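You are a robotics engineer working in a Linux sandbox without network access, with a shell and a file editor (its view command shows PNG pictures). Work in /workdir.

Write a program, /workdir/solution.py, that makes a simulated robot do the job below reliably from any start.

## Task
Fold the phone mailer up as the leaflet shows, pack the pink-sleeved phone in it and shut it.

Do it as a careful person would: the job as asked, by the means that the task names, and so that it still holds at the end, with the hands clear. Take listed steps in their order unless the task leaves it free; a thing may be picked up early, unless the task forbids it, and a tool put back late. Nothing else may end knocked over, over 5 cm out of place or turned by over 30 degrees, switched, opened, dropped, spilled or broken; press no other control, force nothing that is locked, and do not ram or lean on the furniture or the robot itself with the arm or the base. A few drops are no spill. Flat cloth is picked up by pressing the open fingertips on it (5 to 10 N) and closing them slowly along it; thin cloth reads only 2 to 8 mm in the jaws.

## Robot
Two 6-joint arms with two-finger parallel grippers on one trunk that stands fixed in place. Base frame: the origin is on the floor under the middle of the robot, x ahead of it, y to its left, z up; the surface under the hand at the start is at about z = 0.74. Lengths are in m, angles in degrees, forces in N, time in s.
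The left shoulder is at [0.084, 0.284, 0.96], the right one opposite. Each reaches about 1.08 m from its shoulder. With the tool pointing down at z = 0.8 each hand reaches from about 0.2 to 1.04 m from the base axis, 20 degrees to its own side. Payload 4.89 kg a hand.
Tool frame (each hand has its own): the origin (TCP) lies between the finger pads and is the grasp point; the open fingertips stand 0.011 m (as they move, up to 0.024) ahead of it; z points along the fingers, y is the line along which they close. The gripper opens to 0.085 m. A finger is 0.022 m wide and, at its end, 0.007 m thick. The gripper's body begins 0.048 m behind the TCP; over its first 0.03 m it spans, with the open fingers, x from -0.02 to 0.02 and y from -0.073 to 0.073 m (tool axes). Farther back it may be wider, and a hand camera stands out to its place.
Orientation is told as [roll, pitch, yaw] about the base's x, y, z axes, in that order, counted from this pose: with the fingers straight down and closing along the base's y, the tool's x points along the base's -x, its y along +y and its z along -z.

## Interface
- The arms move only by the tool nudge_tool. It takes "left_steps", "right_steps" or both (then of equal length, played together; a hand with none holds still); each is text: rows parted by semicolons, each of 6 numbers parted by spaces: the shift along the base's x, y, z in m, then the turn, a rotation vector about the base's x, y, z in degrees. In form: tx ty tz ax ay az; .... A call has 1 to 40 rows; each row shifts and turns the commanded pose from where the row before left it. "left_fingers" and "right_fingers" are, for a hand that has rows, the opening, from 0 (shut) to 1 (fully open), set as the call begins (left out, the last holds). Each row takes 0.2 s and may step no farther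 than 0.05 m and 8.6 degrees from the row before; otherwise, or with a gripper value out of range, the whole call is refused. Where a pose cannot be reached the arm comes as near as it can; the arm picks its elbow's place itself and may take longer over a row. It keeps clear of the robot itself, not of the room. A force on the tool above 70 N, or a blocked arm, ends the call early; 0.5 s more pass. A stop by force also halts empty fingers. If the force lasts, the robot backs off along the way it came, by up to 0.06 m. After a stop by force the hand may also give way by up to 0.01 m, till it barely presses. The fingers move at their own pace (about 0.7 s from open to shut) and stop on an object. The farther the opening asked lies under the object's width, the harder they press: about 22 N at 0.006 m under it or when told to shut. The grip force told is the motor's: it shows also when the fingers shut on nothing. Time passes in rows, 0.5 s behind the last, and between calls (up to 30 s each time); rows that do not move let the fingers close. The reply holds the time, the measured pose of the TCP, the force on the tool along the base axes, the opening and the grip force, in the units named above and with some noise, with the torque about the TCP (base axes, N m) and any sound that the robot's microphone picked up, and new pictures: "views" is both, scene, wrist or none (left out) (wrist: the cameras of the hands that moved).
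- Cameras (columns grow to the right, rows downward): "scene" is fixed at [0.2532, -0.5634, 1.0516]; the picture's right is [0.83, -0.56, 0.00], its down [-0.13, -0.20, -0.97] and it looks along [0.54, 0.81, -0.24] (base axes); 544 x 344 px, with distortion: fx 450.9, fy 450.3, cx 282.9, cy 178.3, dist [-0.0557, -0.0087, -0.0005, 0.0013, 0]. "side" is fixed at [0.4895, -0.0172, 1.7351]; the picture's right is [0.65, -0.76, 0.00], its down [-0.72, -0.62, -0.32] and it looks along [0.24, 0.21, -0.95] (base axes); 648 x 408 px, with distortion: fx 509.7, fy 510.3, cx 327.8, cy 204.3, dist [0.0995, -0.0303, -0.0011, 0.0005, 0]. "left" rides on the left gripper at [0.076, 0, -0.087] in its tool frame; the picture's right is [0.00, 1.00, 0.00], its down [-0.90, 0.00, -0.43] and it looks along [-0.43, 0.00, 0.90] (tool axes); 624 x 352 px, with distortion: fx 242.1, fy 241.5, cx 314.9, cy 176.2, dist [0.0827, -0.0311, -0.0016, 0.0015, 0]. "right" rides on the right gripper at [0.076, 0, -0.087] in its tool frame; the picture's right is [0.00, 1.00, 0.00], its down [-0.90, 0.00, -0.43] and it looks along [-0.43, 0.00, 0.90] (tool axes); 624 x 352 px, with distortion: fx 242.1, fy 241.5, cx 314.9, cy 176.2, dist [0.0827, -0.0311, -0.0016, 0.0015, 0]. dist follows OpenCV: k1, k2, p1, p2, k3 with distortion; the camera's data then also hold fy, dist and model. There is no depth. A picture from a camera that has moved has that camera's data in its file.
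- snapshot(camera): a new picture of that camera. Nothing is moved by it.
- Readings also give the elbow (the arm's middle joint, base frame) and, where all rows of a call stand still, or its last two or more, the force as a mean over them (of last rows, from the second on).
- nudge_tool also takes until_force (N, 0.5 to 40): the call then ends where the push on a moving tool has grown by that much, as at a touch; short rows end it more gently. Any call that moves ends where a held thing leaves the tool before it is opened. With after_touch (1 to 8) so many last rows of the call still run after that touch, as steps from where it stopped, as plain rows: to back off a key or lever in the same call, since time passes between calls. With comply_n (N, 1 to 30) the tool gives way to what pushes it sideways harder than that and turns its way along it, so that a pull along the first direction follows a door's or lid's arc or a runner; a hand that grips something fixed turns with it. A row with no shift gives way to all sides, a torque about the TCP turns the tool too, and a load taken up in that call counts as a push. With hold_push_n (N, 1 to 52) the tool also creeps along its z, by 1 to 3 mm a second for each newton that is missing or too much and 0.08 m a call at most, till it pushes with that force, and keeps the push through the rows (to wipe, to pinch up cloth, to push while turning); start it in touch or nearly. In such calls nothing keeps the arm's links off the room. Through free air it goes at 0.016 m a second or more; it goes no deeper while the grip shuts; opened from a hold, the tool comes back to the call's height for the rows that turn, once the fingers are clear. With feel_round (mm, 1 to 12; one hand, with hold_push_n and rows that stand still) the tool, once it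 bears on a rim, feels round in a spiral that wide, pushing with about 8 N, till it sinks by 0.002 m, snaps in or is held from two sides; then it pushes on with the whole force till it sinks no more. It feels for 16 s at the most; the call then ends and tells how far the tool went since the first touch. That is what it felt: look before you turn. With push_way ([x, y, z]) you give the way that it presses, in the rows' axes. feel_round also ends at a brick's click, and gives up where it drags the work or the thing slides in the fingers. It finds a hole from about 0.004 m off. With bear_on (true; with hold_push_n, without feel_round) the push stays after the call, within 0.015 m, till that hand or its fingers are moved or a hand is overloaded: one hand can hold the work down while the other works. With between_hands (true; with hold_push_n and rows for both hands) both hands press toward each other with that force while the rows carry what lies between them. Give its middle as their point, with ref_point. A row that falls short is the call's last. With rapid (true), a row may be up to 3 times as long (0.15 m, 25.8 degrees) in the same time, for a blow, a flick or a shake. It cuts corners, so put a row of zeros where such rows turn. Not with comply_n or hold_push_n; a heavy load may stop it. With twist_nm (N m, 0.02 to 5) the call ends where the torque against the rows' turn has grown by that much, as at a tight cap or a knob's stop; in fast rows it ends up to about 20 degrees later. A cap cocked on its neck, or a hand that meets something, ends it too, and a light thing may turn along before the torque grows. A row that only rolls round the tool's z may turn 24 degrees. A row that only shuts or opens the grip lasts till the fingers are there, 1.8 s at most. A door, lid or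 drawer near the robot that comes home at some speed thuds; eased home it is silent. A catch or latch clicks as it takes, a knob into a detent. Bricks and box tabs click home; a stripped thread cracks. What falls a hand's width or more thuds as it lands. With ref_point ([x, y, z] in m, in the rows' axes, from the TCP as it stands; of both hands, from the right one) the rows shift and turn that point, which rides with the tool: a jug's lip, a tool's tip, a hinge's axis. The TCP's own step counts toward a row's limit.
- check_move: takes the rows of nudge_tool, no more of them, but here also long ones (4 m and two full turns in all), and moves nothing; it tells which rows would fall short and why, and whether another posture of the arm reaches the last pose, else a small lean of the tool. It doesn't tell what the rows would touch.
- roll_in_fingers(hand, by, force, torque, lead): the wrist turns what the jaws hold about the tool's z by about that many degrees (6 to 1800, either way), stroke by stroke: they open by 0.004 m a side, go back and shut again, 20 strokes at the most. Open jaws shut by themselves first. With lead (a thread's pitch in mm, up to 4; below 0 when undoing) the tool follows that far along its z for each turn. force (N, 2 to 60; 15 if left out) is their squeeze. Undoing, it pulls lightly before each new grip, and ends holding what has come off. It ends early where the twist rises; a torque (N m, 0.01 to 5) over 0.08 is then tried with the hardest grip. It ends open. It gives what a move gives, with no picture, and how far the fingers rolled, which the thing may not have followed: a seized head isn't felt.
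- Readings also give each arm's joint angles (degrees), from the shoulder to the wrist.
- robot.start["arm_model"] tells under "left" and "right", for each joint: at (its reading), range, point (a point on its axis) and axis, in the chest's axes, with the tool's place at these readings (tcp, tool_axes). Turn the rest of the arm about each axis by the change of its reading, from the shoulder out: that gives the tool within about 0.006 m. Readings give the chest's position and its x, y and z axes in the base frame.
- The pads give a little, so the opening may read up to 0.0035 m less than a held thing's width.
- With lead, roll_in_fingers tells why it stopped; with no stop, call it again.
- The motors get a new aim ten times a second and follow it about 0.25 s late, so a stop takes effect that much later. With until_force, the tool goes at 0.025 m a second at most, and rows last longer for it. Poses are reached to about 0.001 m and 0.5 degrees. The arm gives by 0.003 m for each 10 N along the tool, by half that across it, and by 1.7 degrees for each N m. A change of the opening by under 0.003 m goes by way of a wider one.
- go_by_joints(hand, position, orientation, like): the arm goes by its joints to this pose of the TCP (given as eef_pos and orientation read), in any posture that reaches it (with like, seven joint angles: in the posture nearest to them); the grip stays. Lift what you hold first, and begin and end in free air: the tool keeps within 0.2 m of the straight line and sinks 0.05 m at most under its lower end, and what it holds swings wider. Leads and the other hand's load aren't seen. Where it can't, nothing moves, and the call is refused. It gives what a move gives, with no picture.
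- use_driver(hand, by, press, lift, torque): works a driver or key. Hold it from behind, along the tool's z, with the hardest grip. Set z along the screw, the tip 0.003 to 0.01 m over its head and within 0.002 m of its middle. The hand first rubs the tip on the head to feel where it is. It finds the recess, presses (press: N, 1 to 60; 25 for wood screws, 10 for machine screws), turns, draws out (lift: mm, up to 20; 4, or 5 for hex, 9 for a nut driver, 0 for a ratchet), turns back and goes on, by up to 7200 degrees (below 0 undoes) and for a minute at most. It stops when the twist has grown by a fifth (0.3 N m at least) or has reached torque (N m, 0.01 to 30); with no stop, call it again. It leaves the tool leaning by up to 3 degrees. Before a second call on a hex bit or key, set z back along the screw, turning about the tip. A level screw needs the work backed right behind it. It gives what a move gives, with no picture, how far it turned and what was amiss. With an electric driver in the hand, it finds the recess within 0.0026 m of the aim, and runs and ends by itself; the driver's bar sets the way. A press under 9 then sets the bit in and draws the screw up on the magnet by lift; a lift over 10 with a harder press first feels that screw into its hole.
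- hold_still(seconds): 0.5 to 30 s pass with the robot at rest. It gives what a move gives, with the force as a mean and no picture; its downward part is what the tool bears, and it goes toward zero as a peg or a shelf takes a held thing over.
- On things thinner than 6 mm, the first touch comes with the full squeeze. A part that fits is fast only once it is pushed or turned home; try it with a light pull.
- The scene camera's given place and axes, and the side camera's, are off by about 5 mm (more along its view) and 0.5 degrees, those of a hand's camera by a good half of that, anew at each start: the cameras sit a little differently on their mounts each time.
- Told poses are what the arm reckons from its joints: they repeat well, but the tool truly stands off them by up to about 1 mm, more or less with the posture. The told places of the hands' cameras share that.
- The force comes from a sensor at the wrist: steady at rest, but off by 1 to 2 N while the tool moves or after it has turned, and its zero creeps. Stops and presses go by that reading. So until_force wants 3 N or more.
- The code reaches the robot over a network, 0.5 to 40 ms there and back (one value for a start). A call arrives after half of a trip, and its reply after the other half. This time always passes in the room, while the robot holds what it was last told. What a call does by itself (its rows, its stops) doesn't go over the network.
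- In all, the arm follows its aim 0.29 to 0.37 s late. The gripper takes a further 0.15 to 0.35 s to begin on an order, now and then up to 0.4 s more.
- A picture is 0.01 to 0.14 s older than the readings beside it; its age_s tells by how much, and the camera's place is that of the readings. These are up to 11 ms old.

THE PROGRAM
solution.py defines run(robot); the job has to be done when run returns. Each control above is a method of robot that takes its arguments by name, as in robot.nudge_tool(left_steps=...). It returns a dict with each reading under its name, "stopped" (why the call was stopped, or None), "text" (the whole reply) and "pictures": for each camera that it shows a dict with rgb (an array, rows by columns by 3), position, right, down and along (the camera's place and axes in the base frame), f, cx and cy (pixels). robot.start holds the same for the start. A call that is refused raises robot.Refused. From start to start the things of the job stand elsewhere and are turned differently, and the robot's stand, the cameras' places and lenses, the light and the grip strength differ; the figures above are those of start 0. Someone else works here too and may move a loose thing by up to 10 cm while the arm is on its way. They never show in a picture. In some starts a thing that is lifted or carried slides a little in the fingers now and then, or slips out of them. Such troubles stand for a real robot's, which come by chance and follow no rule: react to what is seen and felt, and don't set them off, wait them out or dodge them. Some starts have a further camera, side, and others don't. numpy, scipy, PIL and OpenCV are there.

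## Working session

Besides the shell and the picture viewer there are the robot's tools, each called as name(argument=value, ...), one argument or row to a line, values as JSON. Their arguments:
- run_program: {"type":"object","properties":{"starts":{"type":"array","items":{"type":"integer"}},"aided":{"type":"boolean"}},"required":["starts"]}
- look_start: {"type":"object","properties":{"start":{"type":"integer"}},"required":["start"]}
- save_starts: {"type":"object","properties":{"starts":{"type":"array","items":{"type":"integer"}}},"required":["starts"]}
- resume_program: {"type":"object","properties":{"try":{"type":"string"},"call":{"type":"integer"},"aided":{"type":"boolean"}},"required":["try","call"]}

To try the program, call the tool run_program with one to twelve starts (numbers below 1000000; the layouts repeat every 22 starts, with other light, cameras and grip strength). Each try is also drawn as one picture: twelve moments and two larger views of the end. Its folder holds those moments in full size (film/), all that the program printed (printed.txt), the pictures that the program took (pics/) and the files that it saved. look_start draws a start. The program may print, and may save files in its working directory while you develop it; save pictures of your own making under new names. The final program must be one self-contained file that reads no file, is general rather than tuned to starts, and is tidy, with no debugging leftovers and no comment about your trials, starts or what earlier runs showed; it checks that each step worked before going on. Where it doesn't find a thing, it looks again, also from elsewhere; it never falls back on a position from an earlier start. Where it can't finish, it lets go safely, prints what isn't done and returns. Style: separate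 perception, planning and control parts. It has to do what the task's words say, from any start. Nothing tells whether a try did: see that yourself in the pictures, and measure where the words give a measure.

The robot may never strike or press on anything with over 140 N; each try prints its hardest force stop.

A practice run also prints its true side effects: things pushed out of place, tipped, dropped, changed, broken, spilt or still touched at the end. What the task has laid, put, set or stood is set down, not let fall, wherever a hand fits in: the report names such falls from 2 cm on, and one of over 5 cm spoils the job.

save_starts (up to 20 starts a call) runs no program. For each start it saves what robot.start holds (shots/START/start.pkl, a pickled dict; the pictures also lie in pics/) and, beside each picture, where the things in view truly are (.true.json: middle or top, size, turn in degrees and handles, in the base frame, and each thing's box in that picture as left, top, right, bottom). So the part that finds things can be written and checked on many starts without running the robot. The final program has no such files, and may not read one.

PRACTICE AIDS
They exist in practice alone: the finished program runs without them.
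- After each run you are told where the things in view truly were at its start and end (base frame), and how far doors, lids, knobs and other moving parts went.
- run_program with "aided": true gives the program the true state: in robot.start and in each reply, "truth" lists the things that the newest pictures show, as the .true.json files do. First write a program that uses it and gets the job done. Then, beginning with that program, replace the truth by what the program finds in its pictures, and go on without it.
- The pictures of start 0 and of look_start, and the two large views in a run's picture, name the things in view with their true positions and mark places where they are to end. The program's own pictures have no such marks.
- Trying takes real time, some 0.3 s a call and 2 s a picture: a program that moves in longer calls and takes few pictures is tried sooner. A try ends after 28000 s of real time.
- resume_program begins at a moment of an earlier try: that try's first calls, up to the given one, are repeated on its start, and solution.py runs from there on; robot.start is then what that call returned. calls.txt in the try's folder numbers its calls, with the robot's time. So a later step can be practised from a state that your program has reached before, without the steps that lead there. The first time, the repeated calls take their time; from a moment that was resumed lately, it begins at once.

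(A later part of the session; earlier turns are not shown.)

run_program(
  starts=[110,111,112,113,114,115,116,117,118,119,120,121],
)

```text
start 110: the program ran to its end; ended at 831 s after 395 calls; force stops 0; side effects: none; picture: runs/052_start110/film.png
truly, at the start (base frame, m): phone mailer middle [0.734, 0.03, 0.741], turned -112.0 degrees; pink-sleeved phone middle [0.656, 0.398, 0.75], turned -143.0 degrees; phone mailer inside top [0.737, 0.029, 0.743], turned -112.0 degrees; phone mailer right front ear middle [0.609, -0.055, 0.741], turned to -0.0 degrees (shut 90.0, open 0.0); phone mailer right wall top middle [0.674, -0.118, 0.741], turned to 0.0 degrees (shut 90.0, open 0.0); phone mailer right inner wall middle [0.663, -0.145, 0.741], turned to 0.0 degrees (shut 90.0, open 0.0); phone mailer right outer wall middle [0.685, -0.09, 0.741], turned to -0.0 degrees (shut 90.0, open 0.0); phone mailer front wall middle [0.654, 0.062, 0.741], turned to 0.0 degrees (shut 90.0, open 0.0); phone mailer right back ear middle [0.765, -0.118, 0.741], turned to 0.0 degrees (shut 90.0, open 0.0); phone mailer back wall middle [0.813, -0.002, 0.741], turned to -0.0 degrees (shut 90.0, open 0.0); phone mailer left front ear middle [0.702, 0.178, 0.741], turned to -0.0 degrees (shut 90.0, open 0.0); phone mailer right lid wing middle [0.851, -0.137, 0.741], turned to 0.0 degrees (shut 90.0, open 0.0); phone mailer left outer wall middle [0.782, 0.151, 0.741], turned to -0.0 degrees (shut 90.0, open 0.0); phone mailer lid middle [0.891, -0.033, 0.741], turned to -0.0 degrees (shut 90.0, open 0.0); phone mailer left wall top middle [0.793, 0.179, 0.741], turned to 0.0 degrees (shut 90.0, open 0.0); phone mailer left back ear middle [0.859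, 0.116, 0.741], turned to 0.0 degrees (shut 90.0, open 0.0)
truly, at the end (base frame, m): phone mailer middle [0.673, 0.039, 0.741], turned -95.0 degrees; pink-sleeved phone middle [0.673, 0.041, 0.753], turned 174.0 degrees; phone mailer inside top [0.677, 0.038, 0.743], turned -95.0 degrees; phone mailer left front ear middle [0.648, 0.141, 0.768], turned to 89.7 degrees (shut 90.0, open 0.0); phone mailer left wall top middle [0.682, 0.138, 0.795], turned to 88.6 degrees (shut 90.0, open 0.0); phone mailer front wall middle [0.613, 0.044, 0.768], turned to 87.5 degrees (shut 90.0, open 0.0); phone mailer tuck flap middle [0.616, 0.044, 0.77], turned to 90.4 degrees (shut 90.0, open 0.0); phone mailer right front ear middle [0.629, -0.058, 0.768], turned to 89.5 degrees (shut 90.0, open 0.0); phone mailer left lid wing middle [0.679, 0.127, 0.775], turned to 100.0 degrees (shut 90.0, open 0.0); phone mailer right wall top middle [0.663, -0.061, 0.795], turned to 88.0 degrees (shut 90.0, open 0.0); phone mailer left outer wall middle [0.682, 0.142, 0.768], turned to 89.5 degrees (shut 90.0, open 0.0); phone mailer left inner wall middle [0.681, 0.135, 0.769], turned to 90.6 degrees (shut 90.0, open 0.0); phone mailer lid middle [0.673, 0.039, 0.794], turned to 89.0 degrees (shut 90.0, open 0.0); phone mailer right outer wall middle [0.663, -0.064, 0.768], turned to 89.5 degrees (shut 90.0, open 0.0); phone mailer right lid wing middle [0.663, -0.049, 0.775], turned to 101.0 degrees (shut 90.0, open 0.0); phone mailer right inner wall middle [0.664, -0.057, 0.769], turned to 91.2 degrees (shut 90.0, open 0.0)
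truly, parts that move: phone mailer right front ear turns from 90 (shut) to 0 (open) degrees: -0 at the start, -39.8 to 158.1 on the way, 89.5 at the end; phone mailer right wall top turns from 90 (shut) to 0 (open) degrees: 0 at the start, 0 to 98.9 on the way, 88 at the end; phone mailer right inner wall turns from 90 (shut) to 0 (open) degrees: 0 at the start, 0 to 104.9 on the way, 91.2 at the end; phone mailer right outer wall turns from 90 (shut) to 0 (open) degrees: -0 at the start, -0 to 91 on the way, 89.5 at the end; phone mailer front wall turns from 90 (shut) to 0 (open) degrees: 0 at the start, 0 to 149.4 on the way, 87.5 at the end; phone mailer right back ear turns from 90 (shut) to 0 (open) degrees: 0 at the start, -53.5 to 165.7 on the way, 89.5 at the end; phone mailer back wall turns from 90 (shut) to 0 (open) degrees: -0 at the start, -0 to 153.1 on the way, 91.4 at the end; phone mailer left front ear turns from 90 (shut) to 0 (open) degrees: -0 at the start, -39.8 to 160.1 on the way, 89.7 at the end
The phone is packed and the mailer is shut.

start 111: the program ran to its end; ended at 849 s after 403 calls; force stops 0; side effects: none; picture: runs/052_start111/film.png
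truly, at the start (base frame, m): phone mailer middle [0.759, 0.046, 0.741], turned -129.0 degrees; pink-sleeved phone middle [0.74, 0.314, 0.75], turned 128.0 degrees; phone mailer inside top [0.762, 0.044, 0.743], turned -129.0 degrees; phone mailer right inner wall middle [0.64, -0.101, 0.741], turned to 0.0 degrees (shut 90.0, open 0.0); phone mailer right wall top middle [0.659, -0.078, 0.741], turned to 0.0 degrees (shut 90.0, open 0.0); phone mailer right outer wall middle [0.677, -0.055, 0.741], turned to -0.0 degrees (shut 90.0, open 0.0); phone mailer right front ear middle [0.615, 0.002, 0.741], turned to -0.0 degrees (shut 90.0, open 0.0); phone mailer right back ear middle [0.745, -0.105, 0.741], turned to 0.0 degrees (shut 90.0, open 0.0); phone mailer front wall middle [0.693, 0.1, 0.741], turned to 0.0 degrees (shut 90.0, open 0.0); phone mailer right lid wing middle [0.822, -0.148, 0.741], turned to 0.0 degrees (shut 90.0, open 0.0); phone mailer left front ear middle [0.773, 0.197, 0.741], turned to -0.0 degrees (shut 90.0, open 0.0); phone mailer back wall middle [0.826, -0.008, 0.741], turned to -0.0 degrees (shut 90.0, open 0.0); phone mailer lid middle [0.891, -0.061, 0.741], turned to -0.0 degrees (shut 90.0, open 0.0); phone mailer left inner wall middle [0.879, 0.193, 0.741], turned to 0.0 degrees (shut 90.0, open 0.0); phone mailer left wall top middle [0.86, 0.17, 0.741], turned to 0.0 degrees (shut 90.0, open 0.0); phone mailer left outer wall middle [0.841, 0.147, 0.741], turned to -0.0 degrees (shut 90.0, open 0.0)
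truly, at the end (base frame, m): phone mailer middle [0.677, -0.029, 0.741], turned -87.0 degrees; pink-sleeved phone middle [0.676, -0.034, 0.753], turned -177.0 degrees; phone mailer inside top [0.681, -0.029, 0.743], turned -87.0 degrees; phone mailer right front ear middle [0.648, -0.13, 0.767], turned to 90.0 degrees (shut 90.0, open 0.0); phone mailer right wall top middle [0.682, -0.129, 0.795], turned to 89.0 degrees (shut 90.0, open 0.0); phone mailer tuck flap middle [0.621, -0.032, 0.772], turned to 91.1 degrees (shut 90.0, open 0.0); phone mailer front wall middle [0.618, -0.032, 0.768], turned to 88.9 degrees (shut 90.0, open 0.0); phone mailer left front ear middle [0.639, 0.069, 0.767], turned to 89.5 degrees (shut 90.0, open 0.0); phone mailer right lid wing middle [0.68, -0.117, 0.776], turned to 101.2 degrees (shut 90.0, open 0.0); phone mailer left wall top middle [0.672, 0.071, 0.795], turned to 87.8 degrees (shut 90.0, open 0.0); phone mailer right outer wall middle [0.682, -0.132, 0.768], turned to 89.5 degrees (shut 90.0, open 0.0); phone mailer right inner wall middle [0.682, -0.125, 0.769], turned to 90.3 degrees (shut 90.0, open 0.0); phone mailer left lid wing middle [0.671, 0.059, 0.776], turned to 100.4 degrees (shut 90.0, open 0.0); phone mailer left outer wall middle [0.672, 0.075, 0.768], turned to 89.5 degrees (shut 90.0, open 0.0); phone mailer left inner wall middle [0.672, 0.067, 0.769], turned to 91.5 degrees (shut 90.0, open 0.0); phone mailer lid middle [0.677, -0.029, 0.795], turned to 88.4 degrees (shut 90.0, open 0.0)
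truly, parts that move: phone mailer right inner wall turns from 90 (shut) to 0 (open) degrees: 0 at the start, 0 to 101.7 on the way, 90.3 at the end; phone mailer right wall top turns from 90 (shut) to 0 (open) degrees: 0 at the start, -0.5 to 98.6 on the way, 89 at the end; phone mailer right outer wall turns from 90 (shut) to 0 (open) degrees: -0 at the start, -0.1 to 90.8 on the way, 89.5 at the end; phone mailer right front ear turns from 90 (shut) to 0 (open) degrees: -0 at the start, -42.8 to 161.5 on the way, 90 at the end; phone mailer right back ear turns from 90 (shut) to 0 (open) degrees: 0 at the start, -50.1 to 162.9 on the way, 90.1 at the end; phone mailer front wall turns from 90 (shut) to 0 (open) degrees: 0 at the start, -1 to 150.2 on the way, 88.9 at the end; phone mailer right lid wing turns from 90 (shut) to 0 (open) degrees: 0 at the start, 0 to 172 on the way, 101.2 at the end; phone mailer left front ear turns from 90 (shut) to 0 (open) degrees: -0 at the start, -42.8 to 160.7 on the way, 89.5 at the end
The phone is packed and the mailer is shut.

start 112: the program ran to its end; ended at 852 s after 414 calls; force stops 0; side effects: none; picture: runs/052_start112/film.png
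truly, at the start (base frame, m): phone mailer middle [0.763, -0.014, 0.741], turned -110.0 degrees; pink-sleeved phone middle [0.815, 0.348, 0.75], turned 106.0 degrees; phone mailer inside top [0.767, -0.015, 0.743], turned -110.0 degrees; phone mailer right front ear middle [0.642, -0.104, 0.741], turned to -0.0 degrees (shut 90.0, open 0.0); phone mailer right inner wall middle [0.699, -0.192, 0.741], turned to 0.0 degrees (shut 90.0, open 0.0); phone mailer right wall top middle [0.709, -0.164, 0.741], turned to 0.0 degrees (shut 90.0, open 0.0); phone mailer right outer wall middle [0.719, -0.136, 0.741], turned to -0.0 degrees (shut 90.0, open 0.0); phone mailer front wall middle [0.683, 0.015, 0.741], turned to 0.0 degrees (shut 90.0, open 0.0); phone mailer right back ear middle [0.8, -0.161, 0.741], turned to 0.0 degrees (shut 90.0, open 0.0); phone mailer left front ear middle [0.727, 0.133, 0.741], turned to -0.0 degrees (shut 90.0, open 0.0); phone mailer left inner wall middle [0.828, 0.164, 0.741], turned to 0.0 degrees (shut 90.0, open 0.0); phone mailer back wall middle [0.844, -0.043, 0.741], turned to -0.0 degrees (shut 90.0, open 0.0); phone mailer left wall top middle [0.818, 0.136, 0.741], turned to 0.0 degrees (shut 90.0, open 0.0); phone mailer right lid wing middle [0.887, -0.177, 0.741], turned to 0.0 degrees (shut 90.0, open 0.0); phone mailer left outer wall middle [0.807, 0.108, 0.741], turned to -0.0 degrees (shut 90.0, open 0.0)
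truly, at the end (base frame, m): phone mailer middle [0.678, 0.025, 0.741], turned -92.0 degrees; pink-sleeved phone middle [0.676, 0.023, 0.753], turned 177.0 degrees; phone mailer inside top [0.682, 0.025, 0.743], turned -92.0 degrees; phone mailer left front ear middle [0.648, 0.126, 0.767], turned to 89.8 degrees (shut 90.0, open 0.0); phone mailer left wall top middle [0.682, 0.125, 0.795], turned to 88.4 degrees (shut 90.0, open 0.0); phone mailer right front ear middle [0.64, -0.074, 0.767], turned to 89.5 degrees (shut 90.0, open 0.0); phone mailer front wall middle [0.618, 0.027, 0.768], turned to 88.4 degrees (shut 90.0, open 0.0); phone mailer tuck flap middle [0.621, 0.027, 0.77], turned to 90.5 degrees (shut 90.0, open 0.0); phone mailer left lid wing middle [0.68, 0.113, 0.775], turned to 100.6 degrees (shut 90.0, open 0.0); phone mailer right wall top middle [0.674, -0.075, 0.795], turned to 88.4 degrees (shut 90.0, open 0.0); phone mailer left outer wall middle [0.682, 0.128, 0.768], turned to 89.5 degrees (shut 90.0, open 0.0); phone mailer left inner wall middle [0.681, 0.121, 0.769], turned to 90.8 degrees (shut 90.0, open 0.0); phone mailer right lid wing middle [0.673, -0.063, 0.775], turned to 100.3 degrees (shut 90.0, open 0.0); phone mailer right outer wall middle [0.674, -0.079, 0.768], turned to 89.5 degrees (shut 90.0, open 0.0); phone mailer right inner wall middle [0.674, -0.071, 0.769], turned to 90.8 degrees (shut 90.0, open 0.0); phone mailer lid middle [0.678, 0.025, 0.794], turned to 89.0 degrees (shut 90.0, open 0.0)
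truly, parts that move: phone mailer right front ear turns from 90 (shut) to 0 (open) degrees: -0 at the start, -38.9 to 160.5 on the way, 89.5 at the end; phone mailer right inner wall turns from 90 (shut) to 0 (open) degrees: 0 at the start, -0.1 to 109.3 on the way, 90.8 at the end; phone mailer right wall top turns from 90 (shut) to 0 (open) degrees: 0 at the start, 0 to 98.5 on the way, 88.4 at the end; phone mailer right outer wall turns from 90 (shut) to 0 (open) degrees: -0 at the start, -0.1 to 90.9 on the way, 89.5 at the end; phone mailer front wall turns from 90 (shut) to 0 (open) degrees: 0 at the start, -1.3 to 149.2 on the way, 88.4 at the end; phone mailer right back ear turns from 90 (shut) to 0 (open) degrees: 0 at the start, -53.7 to 161.8 on the way, 89.5 at the end; phone mailer left front ear turns from 90 (shut) to 0 (open) degrees: -0 at the start, -38.9 to 159.6 on the way, 89.8 at the end; phone mailer left inner wall turns from 90 (shut) to 0 (open) degrees: 0 at the start, 0 to 108.2 on the way, 90.8 at the end
The phone is packed and the mailer is shut.

start 113: the program ran to its end; ended at 853 s after 402 calls; force stops 0; side effects: none; picture: runs/052_start113/film.png
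truly, at the start (base frame, m): phone mailer middle [0.745, -0.055, 0.741], turned -77.0 degrees; pink-sleeved phone middle [0.694, 0.408, 0.75], turned 115.0 degrees; phone mailer inside top [0.749, -0.054, 0.743], turned -77.0 degrees; phone mailer left inner wall middle [0.703, 0.129, 0.741], turned to 0.0 degrees (shut 90.0, open 0.0); phone mailer right front ear middle [0.691, -0.197, 0.741], turned to -0.0 degrees (shut 90.0, open 0.0); phone mailer left wall top middle [0.709, 0.101, 0.741], turned to 0.0 degrees (shut 90.0, open 0.0); phone mailer left outer wall middle [0.716, 0.072, 0.741], turned to -0.0 degrees (shut 90.0, open 0.0); phone mailer right outer wall middle [0.774, -0.182, 0.741], turned to -0.0 degrees (shut 90.0, open 0.0); phone mailer right wall top middle [0.781, -0.211, 0.741], turned to 0.0 degrees (shut 90.0, open 0.0); phone mailer left back ear middle [0.799, 0.086, 0.741], turned to 0.0 degrees (shut 90.0, open 0.0); phone mailer front wall middle [0.662, -0.074, 0.741], turned to 0.0 degrees (shut 90.0, open 0.0); phone mailer right inner wall middle [0.788, -0.239, 0.741], turned to 0.0 degrees (shut 90.0, open 0.0); phone mailer left front ear middle [0.635, 0.049, 0.741], turned to -0.0 degrees (shut 90.0, open 0.0); phone mailer left lid wing middle [0.887, 0.092, 0.741], turned to 0.0 degrees (shut 90.0, open 0.0); phone mailer right back ear middle [0.855, -0.159, 0.741], turned to 0.0 degrees (shut 90.0, open 0.0); phone mailer back wall middle [0.829, -0.036, 0.741], turned to -0.0 degrees (shut 90.0, open 0.0)
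truly, at the end (base frame, m): phone mailer middle [0.657, -0.082, 0.741], turned -81.0 degrees; pink-sleeved phone middle [0.653, -0.084, 0.753], turned -171.0 degrees; phone mailer inside top [0.661, -0.081, 0.743], turned -81.0 degrees; phone mailer tuck flap middle [0.601, -0.091, 0.772], turned to 91.3 degrees (shut 90.0, open 0.0); phone mailer front wall middle [0.598, -0.091, 0.768], turned to 88.5 degrees (shut 90.0, open 0.0); phone mailer right front ear middle [0.64, -0.186, 0.767], turned to 89.5 degrees (shut 90.0, open 0.0); phone mailer right wall top middle [0.673, -0.181, 0.795], turned to 89.2 degrees (shut 90.0, open 0.0); phone mailer right lid wing middle [0.67, -0.169, 0.776], turned to 100.4 degrees (shut 90.0, open 0.0); phone mailer lid middle [0.657, -0.082, 0.795], turned to 88.1 degrees (shut 90.0, open 0.0); phone mailer right inner wall middle [0.672, -0.177, 0.769], turned to 90.0 degrees (shut 90.0, open 0.0); phone mailer right outer wall middle [0.674, -0.184, 0.768], turned to 89.5 degrees (shut 90.0, open 0.0); phone mailer left front ear middle [0.608, 0.012, 0.767], turned to 89.8 degrees (shut 90.0, open 0.0); phone mailer left wall top middle [0.641, 0.017, 0.795], turned to 87.3 degrees (shut 90.0, open 0.0); phone mailer right back ear middle [0.705, -0.175, 0.766], turned to 89.5 degrees (shut 90.0, open 0.0); phone mailer left outer wall middle [0.64, 0.021, 0.768], turned to 89.5 degrees (shut 90.0, open 0.0); phone mailer left lid wing middle [0.641, 0.005, 0.776], turned to 100.4 degrees (shut 90.0, open 0.0)
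truly, parts that move: phone mailer left inner wall turns from 90 (shut) to 0 (open) degrees: 0 at the start, 0 to 108.9 on the way, 91.9 at the end; phone mailer right front ear turns from 90 (shut) to 0 (open) degrees: -0 at the start, -38.6 to 164.3 on the way, 89.5 at the end; phone mailer left wall top turns from 90 (shut) to 0 (open) degrees: 0 at the start, 0 to 99 on the way, 87.3 at the end; phone mailer left outer wall turns from 90 (shut) to 0 (open) degrees: -0 at the start, -0 to 90.8 on the way, 89.5 at the end; phone mailer right outer wall turns from 90 (shut) to 0 (open) degrees: -0 at the start, -0 to 91.1 on the way, 89.5 at the end; phone mailer right wall top turns from 90 (shut) to 0 (open) degrees: 0 at the start, 0 to 99 on the way, 89.2 at the end; phone mailer left back ear turns from 90 (shut) to 0 (open) degrees: 0 at the start, -49.6 to 159.6 on the way, 90 at the end; phone mailer front wall turns from 90 (shut) to 0 (open) degrees: 0 at the start, 0 to 149.1 on the way, 88.5 at the end
The phone is packed and the mailer is shut.

start 114: the program ran to its end; ended at 941 s after 412 calls; force stops 0; side effects: none; picture: runs/052_start114/film.png
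truly, at the start (base frame, m): phone mailer middle [0.607, 0.386, 0.741], turned -50.0 degrees; pink-sleeved phone middle [0.325, 0.658, 0.75], turned -106.0 degrees; phone mailer inside top [0.61, 0.388, 0.743], turned -50.0 degrees; phone mailer right front ear middle [0.625, 0.235, 0.741], turned to -0.0 degrees (shut 90.0, open 0.0); phone mailer front wall middle [0.542, 0.33, 0.741], turned to 0.0 degrees (shut 90.0, open 0.0); phone mailer right outer wall middle [0.692, 0.287, 0.741], turned to -0.0 degrees (shut 90.0, open 0.0); phone mailer right wall top middle [0.711, 0.264, 0.741], turned to 0.0 degrees (shut 90.0, open 0.0); phone mailer right inner wall middle [0.73, 0.242, 0.741], turned to 0.0 degrees (shut 90.0, open 0.0); phone mailer left front ear middle [0.462, 0.427, 0.741], turned to -0.0 degrees (shut 90.0, open 0.0)
truly, at the end (base frame, m): phone mailer middle [0.621, 0.367, 0.741], turned 64.0 degrees; pink-sleeved phone middle [0.623, 0.369, 0.753], turned -26.0 degrees; phone mailer inside top [0.617, 0.369, 0.743], turned 64.0 degrees; phone mailer back wall middle [0.569, 0.393, 0.768], turned to 91.4 degrees (shut 90.0, open 0.0); phone mailer left wall top middle [0.576, 0.277, 0.795], turned to 90.2 degrees (shut 90.0, open 0.0); phone mailer lid middle [0.621, 0.367, 0.794], turned to 89.0 degrees (shut 90.0, open 0.0); phone mailer left back ear middle [0.547, 0.292, 0.766], turned to 89.7 degrees (shut 90.0, open 0.0); phone mailer left lid wing middle [0.583, 0.287, 0.775], turned to 100.3 degrees (shut 90.0, open 0.0); phone mailer left inner wall middle [0.578, 0.281, 0.768], turned to 89.1 degrees (shut 90.0, open 0.0); phone mailer left outer wall middle [0.575, 0.274, 0.768], turned to 89.5 degrees (shut 90.0, open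 0.0); phone mailer left front ear middle [0.607, 0.262, 0.768], turned to 89.5 degrees (shut 90.0, open 0.0); phone mailer right wall top middle [0.666, 0.457, 0.795], turned to 88.6 degrees (shut 90.0, open 0.0); phone mailer right back ear middle [0.637, 0.471, 0.766], turned to 89.5 degrees (shut 90.0, open 0.0); phone mailer right lid wing middle [0.662, 0.446, 0.775], turned to 100.7 degrees (shut 90.0, open 0.0); phone mailer tuck flap middle [0.672, 0.342, 0.77], turned to 90.4 degrees (shut 90.0, open 0.0); phone mailer right inner wall middle [0.664, 0.453, 0.769], turned to 90.6 degrees (shut 90.0, open 0.0)
truly, parts that move: phone mailer right front ear turns from 90 (shut) to 0 (open) degrees: -0 at the start, -43.4 to 159.1 on the way, 89.5 at the end; phone mailer front wall turns from 90 (shut) to 0 (open) degrees: 0 at the start, 0 to 150.3 on the way, 87.3 at the end; phone mailer right outer wall turns from 90 (shut) to 0 (open) degrees: -0 at the start, -0.1 to 90.9 on the way, 89.5 at the end; phone mailer right wall top turns from 90 (shut) to 0 (open) degrees: 0 at the start, 0 to 99.1 on the way, 88.6 at the end; phone mailer right inner wall turns from 90 (shut) to 0 (open) degrees: 0 at the start, 0 to 109.3 on the way, 90.6 at the end; phone mailer left front ear turns from 90 (shut) to 0 (open) degrees: -0 at the start, -43.4 to 159 on the way, 89.5 at the end; phone mailer left outer wall turns from 90 (shut) to 0 (open) degrees: -0 at the start, -0 to 90.8 on the way, 89.5 at the end; phone mailer back wall turns from 90 (shut) to 0 (open) degrees: -0 at the start, -0 to 153.3 on the way, 91.4 at the end
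The phone is packed and the mailer is shut.

start 115: the program ran to its end; ended at 862 s after 413 calls; force stops 0; side effects: none; picture: runs/052_start115/film.png
truly, at the start (base frame, m): phone mailer middle [0.752, 0.131, 0.741], turned -71.0 degrees; pink-sleeved phone middle [0.857, 0.428, 0.75], turned 55.0 degrees; phone mailer inside top [0.756, 0.133, 0.743], turned -71.0 degrees; phone mailer left front ear middle [0.631, 0.222, 0.741], turned to -0.0 degrees (shut 90.0, open 0.0); phone mailer left inner wall middle [0.69, 0.31, 0.741], turned to 0.0 degrees (shut 90.0, open 0.0); phone mailer left wall top middle [0.699, 0.282, 0.741], turned to 0.0 degrees (shut 90.0, open 0.0); phone mailer right front ear middle [0.714, -0.015, 0.741], turned to -0.0 degrees (shut 90.0, open 0.0); phone mailer left outer wall middle [0.709, 0.254, 0.741], turned to -0.0 degrees (shut 90.0, open 0.0); phone mailer front wall middle [0.672, 0.103, 0.741], turned to 0.0 degrees (shut 90.0, open 0.0); phone mailer right wall top middle [0.805, -0.02, 0.741], turned to 0.0 degrees (shut 90.0, open 0.0); phone mailer right inner wall middle [0.815, -0.047, 0.741], turned to 0.0 degrees (shut 90.0, open 0.0); phone mailer right outer wall middle [0.795, 0.009, 0.741], turned to -0.0 degrees (shut 90.0, open 0.0)
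truly, at the end (base frame, m): phone mailer middle [0.677, 0.026, 0.741], turned -93.0 degrees; pink-sleeved phone middle [0.673, 0.031, 0.753], turned -2.0 degrees; phone mailer inside top [0.681, 0.025, 0.743], turned -93.0 degrees; phone mailer left front ear middle [0.647, 0.127, 0.768], turned to 89.9 degrees (shut 90.0, open 0.0); phone mailer left wall top middle [0.681, 0.126, 0.795], turned to 89.3 degrees (shut 90.0, open 0.0); phone mailer right front ear middle [0.638, -0.073, 0.768], turned to 89.5 degrees (shut 90.0, open 0.0); phone mailer front wall middle [0.617, 0.028, 0.768], turned to 87.2 degrees (shut 90.0, open 0.0); phone mailer tuck flap middle [0.62, 0.028, 0.771], turned to 90.5 degrees (shut 90.0, open 0.0); phone mailer left lid wing middle [0.68, 0.114, 0.775], turned to 100.8 degrees (shut 90.0, open 0.0); phone mailer right wall top middle [0.672, -0.075, 0.795], turned to 88.1 degrees (shut 90.0, open 0.0); phone mailer left outer wall middle [0.682, 0.129, 0.768], turned to 89.5 degrees (shut 90.0, open 0.0); phone mailer left inner wall middle [0.681, 0.122, 0.769], turned to 89.9 degrees (shut 90.0, open 0.0); phone mailer right lid wing middle [0.671, -0.063, 0.775], turned to 100.3 degrees (shut 90.0, open 0.0); phone mailer right outer wall middle [0.672, -0.078, 0.768], turned to 89.5 degrees (shut 90.0, open 0.0); phone mailer right inner wall middle [0.672, -0.071, 0.769], turned to 91.1 degrees (shut 90.0, open 0.0); phone mailer lid middle [0.677, 0.026, 0.794], turned to 88.9 degrees (shut 90.0, open 0.0)
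truly, parts that move: phone mailer left front ear turns from 90 (shut) to 0 (open) degrees: -0 at the start, -27.7 to 162.8 on the way, 89.9 at the end; phone mailer left inner wall turns from 90 (shut) to 0 (open) degrees: 0 at the start, -0.1 to 102.3 on the way, 89.9 at the end; phone mailer left wall top turns from 90 (shut) to 0 (open) degrees: 0 at the start, 0 to 98 on the way, 89.3 at the end; phone mailer right front ear turns from 90 (shut) to 0 (open) degrees: -0 at the start, -27.7 to 163.8 on the way, 89.5 at the end; phone mailer left outer wall turns from 90 (shut) to 0 (open) degrees: -0 at the start, -0.1 to 90.7 on the way, 89.5 at the end; phone mailer front wall turns from 90 (shut) to 0 (open) degrees: 0 at the start, -1.1 to 146 on the way, 87.2 at the end; phone mailer right wall top turns from 90 (shut) to 0 (open) degrees: 0 at the start, -0.3 to 98.7 on the way, 88.1 at the end; phone mailer right inner wall turns from 90 (shut) to 0 (open) degrees: 0 at the start, 0 to 108.7 on the way, 91.1 at the end
The phone is packed and the mailer is shut.

start 116: the program ran to its end; ended at 1066 s after 497 calls; force stops 0; side effects: none; picture: runs/052_start116/film.png
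truly, at the start (base frame, m): phone mailer middle [0.436, -0.632, 0.741], turned -109.0 degrees; pink-sleeved phone middle [0.694, -0.31, 0.75], turned -59.0 degrees; phone mailer inside top [0.439, -0.633, 0.743], turned -109.0 degrees; phone mailer right front ear middle [0.315, -0.723, 0.741], turned to -0.0 degrees (shut 90.0, open 0.0); phone mailer right inner wall middle [0.374, -0.811, 0.741], turned to 0.0 degrees (shut 90.0, open 0.0); phone mailer right wall top middle [0.383, -0.783, 0.741], turned to 0.0 degrees (shut 90.0, open 0.0); phone mailer right outer wall middle [0.393, -0.755, 0.741], turned to -0.0 degrees (shut 90.0, open 0.0); phone mailer right back ear middle [0.474, -0.778, 0.741], turned to 0.0 degrees (shut 90.0, open 0.0); phone mailer front wall middle [0.355, -0.604, 0.741], turned to 0.0 degrees (shut 90.0, open 0.0); phone mailer back wall middle [0.517, -0.66, 0.741], turned to -0.0 degrees (shut 90.0, open 0.0); phone mailer right lid wing middle [0.561, -0.793, 0.741], turned to 0.0 degrees (shut 90.0, open 0.0); orange cloth middle [0.494, -1.019, 0.757], its own corners [[0.462, -1.025, 0.741], [0.439, -1.091, 0.741], [0.464, -1.075, 0.767], [0.479, -1.023, 0.8]], 16% lying open; phone mailer lid middle [0.596, -0.687, 0.741], turned to -0.0 degrees (shut 90.0, open 0.0); phone mailer left front ear middle [0.397, -0.485, 0.741], turned to -0.0 degrees (shut 90.0, open 0.0); phone mailer left outer wall middle [0.478, -0.509, 0.741], turned to -0.0 degrees (shut 90.0, open 0.0); phone mailer left back ear middle [0.556, -0.54, 0.741], turned to 0.0 degrees (shut 90.0, open 0.0)
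truly, at the end (base frame, m): phone mailer middle [0.577, -0.519, 0.741], turned -65.0 degrees; pink-sleeved phone middle [0.577, -0.524, 0.753], turned -155.0 degrees; phone mailer inside top [0.581, -0.517, 0.743], turned -65.0 degrees; phone mailer left wall top middle [0.534, -0.428, 0.795], turned to 89.6 degrees (shut 90.0, open 0.0); phone mailer lid middle [0.577, -0.519, 0.794], turned to 88.6 degrees (shut 90.0, open 0.0); phone mailer left front ear middle [0.504, -0.443, 0.767], turned to 89.5 degrees (shut 90.0, open 0.0); phone mailer tuck flap middle [0.526, -0.543, 0.771], turned to 90.9 degrees (shut 90.0, open 0.0); phone mailer left lid wing middle [0.538, -0.44, 0.775], turned to 100.8 degrees (shut 90.0, open 0.0); phone mailer front wall middle [0.523, -0.545, 0.768], turned to 88.9 degrees (shut 90.0, open 0.0); phone mailer left inner wall middle [0.536, -0.432, 0.769], turned to 89.6 degrees (shut 90.0, open 0.0); phone mailer left outer wall middle [0.533, -0.425, 0.768], turned to 89.5 degrees (shut 90.0, open 0.0); phone mailer left back ear middle [0.563, -0.415, 0.766], turned to 89.5 degrees (shut 90.0, open 0.0); phone mailer right wall top middle [0.62, -0.61, 0.795], turned to 89.8 degrees (shut 90.0, open 0.0); phone mailer back wall middle [0.63, -0.494, 0.768], turned to 91.4 degrees (shut 90.0, open 0.0); phone mailer right lid wing middle [0.614, -0.599, 0.775], turned to 100.8 degrees (shut 90.0, open 0.0); phone mailer right front ear middle [0.59, -0.624, 0.767], turned to 89.5 degrees (shut 90.0, open 0.0)
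truly, parts that move: phone mailer right front ear turns from 90 (shut) to 0 (open) degrees: -0 at the start, -42.9 to 159.2 on the way, 89.5 at the end; phone mailer right inner wall turns from 90 (shut) to 0 (open) degrees: 0 at the start, 0 to 105.2 on the way, 89.4 at the end; phone mailer right wall top turns from 90 (shut) to 0 (open) degrees: 0 at the start, -0.2 to 98.1 on the way, 89.8 at the end; phone mailer right outer wall turns from 90 (shut) to 0 (open) degrees: -0 at the start, -0.1 to 91.1 on the way, 89.5 at the end; phone mailer right back ear turns from 90 (shut) to 0 (open) degrees: 0 at the start, -55.3 to 163.4 on the way, 89.5 at the end; phone mailer front wall turns from 90 (shut) to 0 (open) degrees: 0 at the start, 0 to 150.2 on the way, 88.9 at the end; phone mailer back wall turns from 90 (shut) to 0 (open) degrees: -0 at the start, -0 to 153.6 on the way, 91.4 at the end; phone mailer right lid wing turns from 90 (shut) to 0 (open) degrees: 0 at the start, -0.8 to 172 on the way, 100.8 at the end
The phone is packed and the mailer is shut.

start 117: the program ran to its end; ended at 846 s after 421 calls; force stops 0; side effects: none; picture: runs/052_start117/film.png
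truly, at the start (base frame, m): phone mailer middle [0.778, 0.25, 0.741], turned 151.0 degrees; pink-sleeved phone middle [0.699, 0.498, 0.75], turned 66.0 degrees; phone mailer inside top [0.776, 0.246, 0.743], turned 151.0 degrees; phone mailer tuck flap middle [0.658, 0.031, 0.741], turned to -0.0 degrees (shut 90.0, open 0.0); phone mailer right inner wall middle [0.613, 0.341, 0.741], turned to 0.0 degrees (shut 90.0, open 0.0); phone mailer right lid wing middle [0.598, 0.154, 0.741], turned to 0.0 degrees (shut 90.0, open 0.0); phone mailer lid middle [0.696, 0.101, 0.741], turned to -0.0 degrees (shut 90.0, open 0.0); phone mailer right wall top middle [0.638, 0.327, 0.741], turned to 0.0 degrees (shut 90.0, open 0.0); phone mailer right outer wall middle [0.665, 0.313, 0.741], turned to -0.0 degrees (shut 90.0, open 0.0); phone mailer right front ear middle [0.709, 0.384, 0.741], turned to -0.0 degrees (shut 90.0, open 0.0); phone mailer left lid wing middle [0.793, 0.046, 0.741], turned to 0.0 degrees (shut 90.0, open 0.0); phone mailer right back ear middle [0.627, 0.237, 0.741], turned to 0.0 degrees (shut 90.0, open 0.0); phone mailer back wall middle [0.737, 0.175, 0.741], turned to -0.0 degrees (shut 90.0, open 0.0)
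truly, at the end (base frame, m): phone mailer middle [0.65, 0.108, 0.741], turned -98.0 degrees; pink-sleeved phone middle [0.646, 0.108, 0.753], turned -8.0 degrees; phone mailer inside top [0.654, 0.107, 0.743], turned -98.0 degrees; phone mailer front wall middle [0.591, 0.116, 0.768], turned to 88.9 degrees (shut 90.0, open 0.0); phone mailer tuck flap middle [0.594, 0.116, 0.769], turned to 89.9 degrees (shut 90.0, open 0.0); phone mailer left front ear middle [0.631, 0.212, 0.767], turned to 89.5 degrees (shut 90.0, open 0.0); phone mailer left wall top middle [0.664, 0.207, 0.795], turned to 88.7 degrees (shut 90.0, open 0.0); phone mailer left lid wing middle [0.662, 0.195, 0.774], turned to 100.5 degrees (shut 90.0, open 0.0); phone mailer lid middle [0.65, 0.108, 0.793], turned to 89.6 degrees (shut 90.0, open 0.0); phone mailer left inner wall middle [0.664, 0.203, 0.769], turned to 90.6 degrees (shut 90.0, open 0.0); phone mailer left outer wall middle [0.665, 0.21, 0.768], turned to 89.5 degrees (shut 90.0, open 0.0); phone mailer left back ear middle [0.696, 0.202, 0.766], turned to 89.5 degrees (shut 90.0, open 0.0); phone mailer right front ear middle [0.603, 0.014, 0.767], turned to 89.9 degrees (shut 90.0, open 0.0); phone mailer right wall top middle [0.636, 0.009, 0.795], turned to 87.8 degrees (shut 90.0, open 0.0); phone mailer right lid wing middle [0.636, 0.02, 0.774], turned to 100.8 degrees (shut 90.0, open 0.0); phone mailer right inner wall middle [0.636, 0.012, 0.769], turned to 91.4 degrees (shut 90.0, open 0.0)
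truly, parts that move: phone mailer tuck flap turns from 90 (shut) to 0 (open) degrees: -0 at the start, -0 to 110.3 on the way, 89.9 at the end; phone mailer right inner wall turns from 90 (shut) to 0 (open) degrees: 0 at the start, 0 to 108.7 on the way, 91.4 at the end; phone mailer right lid wing turns from 90 (shut) to 0 (open) degrees: 0 at the start, -0.2 to 172 on the way, 100.8 at the end; phone mailer lid turns from 90 (shut) to 0 (open) degrees: -0 at the start, -48.1 to 89.8 on the way, 89.6 at the end; phone mailer right wall top turns from 90 (shut) to 0 (open) degrees: 0 at the start, -0.2 to 98.6 on the way, 87.8 at the end; phone mailer right outer wall turns from 90 (shut) to 0 (open) degrees: -0 at the start, -0 to 90.7 on the way, 89.5 at the end; phone mailer right front ear turns from 90 (shut) to 0 (open) degrees: -0 at the start, -41.3 to 159.6 on the way, 89.9 at the end; phone mailer left lid wing turns from 90 (shut) to 0 (open) degrees: 0 at the start, -0.7 to 172 on the way, 100.5 at the end
The phone is packed and the mailer is shut.

start 118: the program ran to its end; ended at 1159 s after 552 calls; force stops 0; side effects: none; picture: runs/052_start118/film.png
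truly, at the start (base frame, m): phone mailer middle [0.479, -0.571, 0.741], turned -108.0 degrees; pink-sleeved phone middle [0.674, -0.317, 0.75], turned -116.0 degrees; phone mailer inside top [0.482, -0.572, 0.743], turned -108.0 degrees; phone mailer right outer wall middle [0.439, -0.695, 0.741], turned to -0.0 degrees (shut 90.0, open 0.0); phone mailer front wall middle [0.397, -0.545, 0.741], turned to 0.0 degrees (shut 90.0, open 0.0); phone mailer back wall middle [0.56, -0.597, 0.741], turned to -0.0 degrees (shut 90.0, open 0.0); phone mailer right wall top middle [0.43, -0.724, 0.741], turned to 0.0 degrees (shut 90.0, open 0.0); phone mailer right front ear middle [0.36, -0.666, 0.741], turned to -0.0 degrees (shut 90.0, open 0.0); phone mailer right back ear middle [0.521, -0.717, 0.741], turned to 0.0 degrees (shut 90.0, open 0.0); phone mailer right inner wall middle [0.421, -0.752, 0.741], turned to 0.0 degrees (shut 90.0, open 0.0); phone mailer lid middle [0.64, -0.622, 0.741], turned to -0.0 degrees (shut 90.0, open 0.0); phone mailer left outer wall middle [0.518, -0.447, 0.741], turned to -0.0 degrees (shut 90.0, open 0.0); phone mailer right lid wing middle [0.608, -0.729, 0.741], turned to 0.0 degrees (shut 90.0, open 0.0); phone mailer left front ear middle [0.436, -0.426, 0.741], turned to -0.0 degrees (shut 90.0, open 0.0); phone mailer left back ear middle [0.597, -0.477, 0.741], turned to 0.0 degrees (shut 90.0, open 0.0); phone mailer left wall top middle [0.527, -0.419, 0.741], turned to 0.0 degrees (shut 90.0, open 0.0)
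truly, at the end (base frame, m): phone mailer middle [0.655, -0.405, 0.741], turned -89.0 degrees; pink-sleeved phone middle [0.652, -0.408, 0.753], turned -178.0 degrees; phone mailer inside top [0.659, -0.405, 0.743], turned -89.0 degrees; phone mailer tuck flap middle [0.598, -0.406, 0.772], turned to 91.4 degrees (shut 90.0, open 0.0); phone mailer front wall middle [0.595, -0.407, 0.768], turned to 89.0 degrees (shut 90.0, open 0.0); phone mailer lid middle [0.655, -0.405, 0.795], turned to 88.1 degrees (shut 90.0, open 0.0); phone mailer right wall top middle [0.656, -0.506, 0.795], turned to 89.2 degrees (shut 90.0, open 0.0); phone mailer left wall top middle [0.653, -0.305, 0.795], turned to 89.1 degrees (shut 90.0, open 0.0); phone mailer right front ear middle [0.623, -0.506, 0.767], turned to 89.5 degrees (shut 90.0, open 0.0); phone mailer left front ear middle [0.619, -0.306, 0.767], turned to 89.5 degrees (shut 90.0, open 0.0); phone mailer right lid wing middle [0.655, -0.494, 0.776], turned to 100.5 degrees (shut 90.0, open 0.0); phone mailer left lid wing middle [0.651, -0.317, 0.776], turned to 100.1 degrees (shut 90.0, open 0.0); phone mailer right inner wall middle [0.656, -0.502, 0.769], turned to 90.0 degrees (shut 90.0, open 0.0); phone mailer left inner wall middle [0.653, -0.309, 0.769], turned to 90.1 degrees (shut 90.0, open 0.0); phone mailer right outer wall middle [0.657, -0.509, 0.768], turned to 89.5 degrees (shut 90.0, open 0.0); phone mailer left outer wall middle [0.653, -0.302, 0.768], turned to 89.5 degrees (shut 90.0, open 0.0)
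truly, parts that move: phone mailer right outer wall turns from 90 (shut) to 0 (open) degrees: -0 at the start, -0.1 to 90.9 on the way, 89.5 at the end; phone mailer front wall turns from 90 (shut) to 0 (open) degrees: 0 at the start, 0 to 151.8 on the way, 89 at the end; phone mailer back wall turns from 90 (shut) to 0 (open) degrees: -0 at the start, -0 to 153.5 on the way, 91.4 at the end; phone mailer right wall top turns from 90 (shut) to 0 (open) degrees: 0 at the start, -0.6 to 98.7 on the way, 89.2 at the end; phone mailer right front ear turns from 90 (shut) to 0 (open) degrees: -0 at the start, -48.9 to 159.8 on the way, 89.5 at the end; phone mailer right back ear turns from 90 (shut) to 0 (open) degrees: 0 at the start, -54.7 to 165.6 on the way, 89.5 at the end; phone mailer right inner wall turns from 90 (shut) to 0 (open) degrees: 0 at the start, 0 to 108.9 on the way, 90 at the end; phone mailer lid turns from 90 (shut) to 0 (open) degrees: -0 at the start, -50.9 to 88.2 on the way, 88.1 at the end
The phone is packed and the mailer is shut.

start 119: the program ran to its end; ended at 815 s after 391 calls; force stops 0; side effects: none; picture: runs/052_start119/film.png
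truly, at the start (base frame, m): phone mailer middle [0.719, 0.025, 0.741], turned -92.0 degrees; pink-sleeved phone middle [0.719, 0.349, 0.75], turned 103.0 degrees; phone mailer inside top [0.723, 0.025, 0.743], turned -92.0 degrees; phone mailer right front ear middle [0.63, -0.097, 0.741], turned to -0.0 degrees (shut 90.0, open 0.0); phone mailer right inner wall middle [0.711, -0.164, 0.741], turned to 0.0 degrees (shut 90.0, open 0.0); phone mailer right wall top middle [0.712, -0.134, 0.741], turned to 0.0 degrees (shut 90.0, open 0.0); phone mailer right outer wall middle [0.714, -0.105, 0.741], turned to -0.0 degrees (shut 90.0, open 0.0); phone mailer front wall middle [0.634, 0.029, 0.741], turned to 0.0 degrees (shut 90.0, open 0.0); phone mailer left inner wall middle [0.727, 0.214, 0.741], turned to 0.0 degrees (shut 90.0, open 0.0); phone mailer right back ear middle [0.798, -0.104, 0.741], turned to 0.0 degrees (shut 90.0, open 0.0); phone mailer left wall top middle [0.726, 0.185, 0.741], turned to 0.0 degrees (shut 90.0, open 0.0); phone mailer left front ear middle [0.64, 0.155, 0.741], turned to -0.0 degrees (shut 90.0, open 0.0); phone mailer left outer wall middle [0.725, 0.155, 0.741], turned to -0.0 degrees (shut 90.0, open 0.0); phone mailer back wall middle [0.805, 0.022, 0.741], turned to -0.0 degrees (shut 90.0, open 0.0); phone mailer left back ear middle [0.809, 0.147, 0.741], turned to 0.0 degrees (shut 90.0, open 0.0); phone mailer right lid wing middle [0.885, -0.093, 0.741], turned to 0.0 degrees (shut 90.0, open 0.0)
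truly, at the end (base frame, m): phone mailer middle [0.667, 0.044, 0.741], turned -93.0 degrees; pink-sleeved phone middle [0.666, 0.044, 0.753], turned 178.0 degrees; phone mailer inside top [0.671, 0.044, 0.743], turned -93.0 degrees; phone mailer left front ear middle [0.638, 0.145, 0.768], turned to 89.9 degrees (shut 90.0, open 0.0); phone mailer left wall top middle [0.671, 0.144, 0.795], turned to 88.5 degrees (shut 90.0, open 0.0); phone mailer tuck flap middle [0.61, 0.047, 0.772], turned to 91.3 degrees (shut 90.0, open 0.0); phone mailer front wall middle [0.607, 0.047, 0.768], turned to 88.3 degrees (shut 90.0, open 0.0); phone mailer left lid wing middle [0.669, 0.132, 0.776], turned to 100.9 degrees (shut 90.0, open 0.0); phone mailer left outer wall middle [0.672, 0.147, 0.768], turned to 89.5 degrees (shut 90.0, open 0.0); phone mailer left inner wall middle [0.671, 0.14, 0.769], turned to 90.8 degrees (shut 90.0, open 0.0); phone mailer right front ear middle [0.628, -0.055, 0.768], turned to 89.5 degrees (shut 90.0, open 0.0); phone mailer right wall top middle [0.662, -0.056, 0.795], turned to 87.6 degrees (shut 90.0, open 0.0); phone mailer lid middle [0.667, 0.044, 0.795], turned to 88.1 degrees (shut 90.0, open 0.0); phone mailer right lid wing middle [0.661, -0.044, 0.776], turned to 101.4 degrees (shut 90.0, open 0.0); phone mailer right outer wall middle [0.662, -0.06, 0.768], turned to 89.5 degrees (shut 90.0, open 0.0); phone mailer right inner wall middle [0.662, -0.052, 0.769], turned to 91.6 degrees (shut 90.0, open 0.0)
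truly, parts that move: phone mailer right front ear turns from 90 (shut) to 0 (open) degrees: -0 at the start, -36.8 to 161.5 on the way, 89.5 at the end; phone mailer right inner wall turns from 90 (shut) to 0 (open) degrees: 0 at the start, 0 to 103.2 on the way, 91.6 at the end; phone mailer right wall top turns from 90 (shut) to 0 (open) degrees: 0 at the start, -0.5 to 99.1 on the way, 87.6 at the end; phone mailer right outer wall turns from 90 (shut) to 0 (open) degrees: -0 at the start, -0.1 to 91 on the way, 89.5 at the end; phone mailer front wall turns from 90 (shut) to 0 (open) degrees: 0 at the start, 0 to 148.7 on the way, 88.3 at the end; phone mailer left inner wall turns from 90 (shut) to 0 (open) degrees: 0 at the start, 0 to 109.2 on the way, 90.8 at the end; phone mailer right back ear turns from 90 (shut) to 0 (open) degrees: 0 at the start, -54.6 to 161.7 on the way, 89.5 at the end; phone mailer left wall top turns from 90 (shut) to 0 (open) degrees: 0 at the start, -0.8 to 98.4 on the way, 88.5 at the end
The phone is packed and the mailer is shut.

start 120: the program ran to its end; ended at 813 s after 390 calls; force stops 0; side effects: none; picture: runs/052_start120/film.png
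truly, at the start (base frame, m): phone mailer middle [0.745, 0.048, 0.741], turned -83.0 degrees; pink-sleeved phone middle [0.76, 0.317, 0.75], turned -111.0 degrees; phone mailer inside top [0.749, 0.048, 0.743], turned -83.0 degrees; phone mailer right front ear middle [0.678, -0.088, 0.741], turned to -0.0 degrees (shut 90.0, open 0.0); phone mailer front wall middle [0.661, 0.037, 0.741], turned to 0.0 degrees (shut 90.0, open 0.0); phone mailer right outer wall middle [0.762, -0.081, 0.741], turned to -0.0 degrees (shut 90.0, open 0.0); phone mailer right wall top middle [0.765, -0.111, 0.741], turned to 0.0 degrees (shut 90.0, open 0.0); phone mailer right inner wall middle [0.769, -0.14, 0.741], turned to 0.0 degrees (shut 90.0, open 0.0); phone mailer left front ear middle [0.646, 0.162, 0.741], turned to -0.0 degrees (shut 90.0, open 0.0); phone mailer left inner wall middle [0.722, 0.235, 0.741], turned to 0.0 degrees (shut 90.0, open 0.0); phone mailer right back ear middle [0.845, -0.067, 0.741], turned to 0.0 degrees (shut 90.0, open 0.0); phone mailer left wall top middle [0.725, 0.206, 0.741], turned to 0.0 degrees (shut 90.0, open 0.0); phone mailer back wall middle [0.83, 0.059, 0.741], turned to -0.0 degrees (shut 90.0, open 0.0); phone mailer left outer wall middle [0.729, 0.177, 0.741], turned to -0.0 degrees (shut 90.0, open 0.0); phone mailer left back ear middle [0.813, 0.183, 0.741], turned to 0.0 degrees (shut 90.0, open 0.0)
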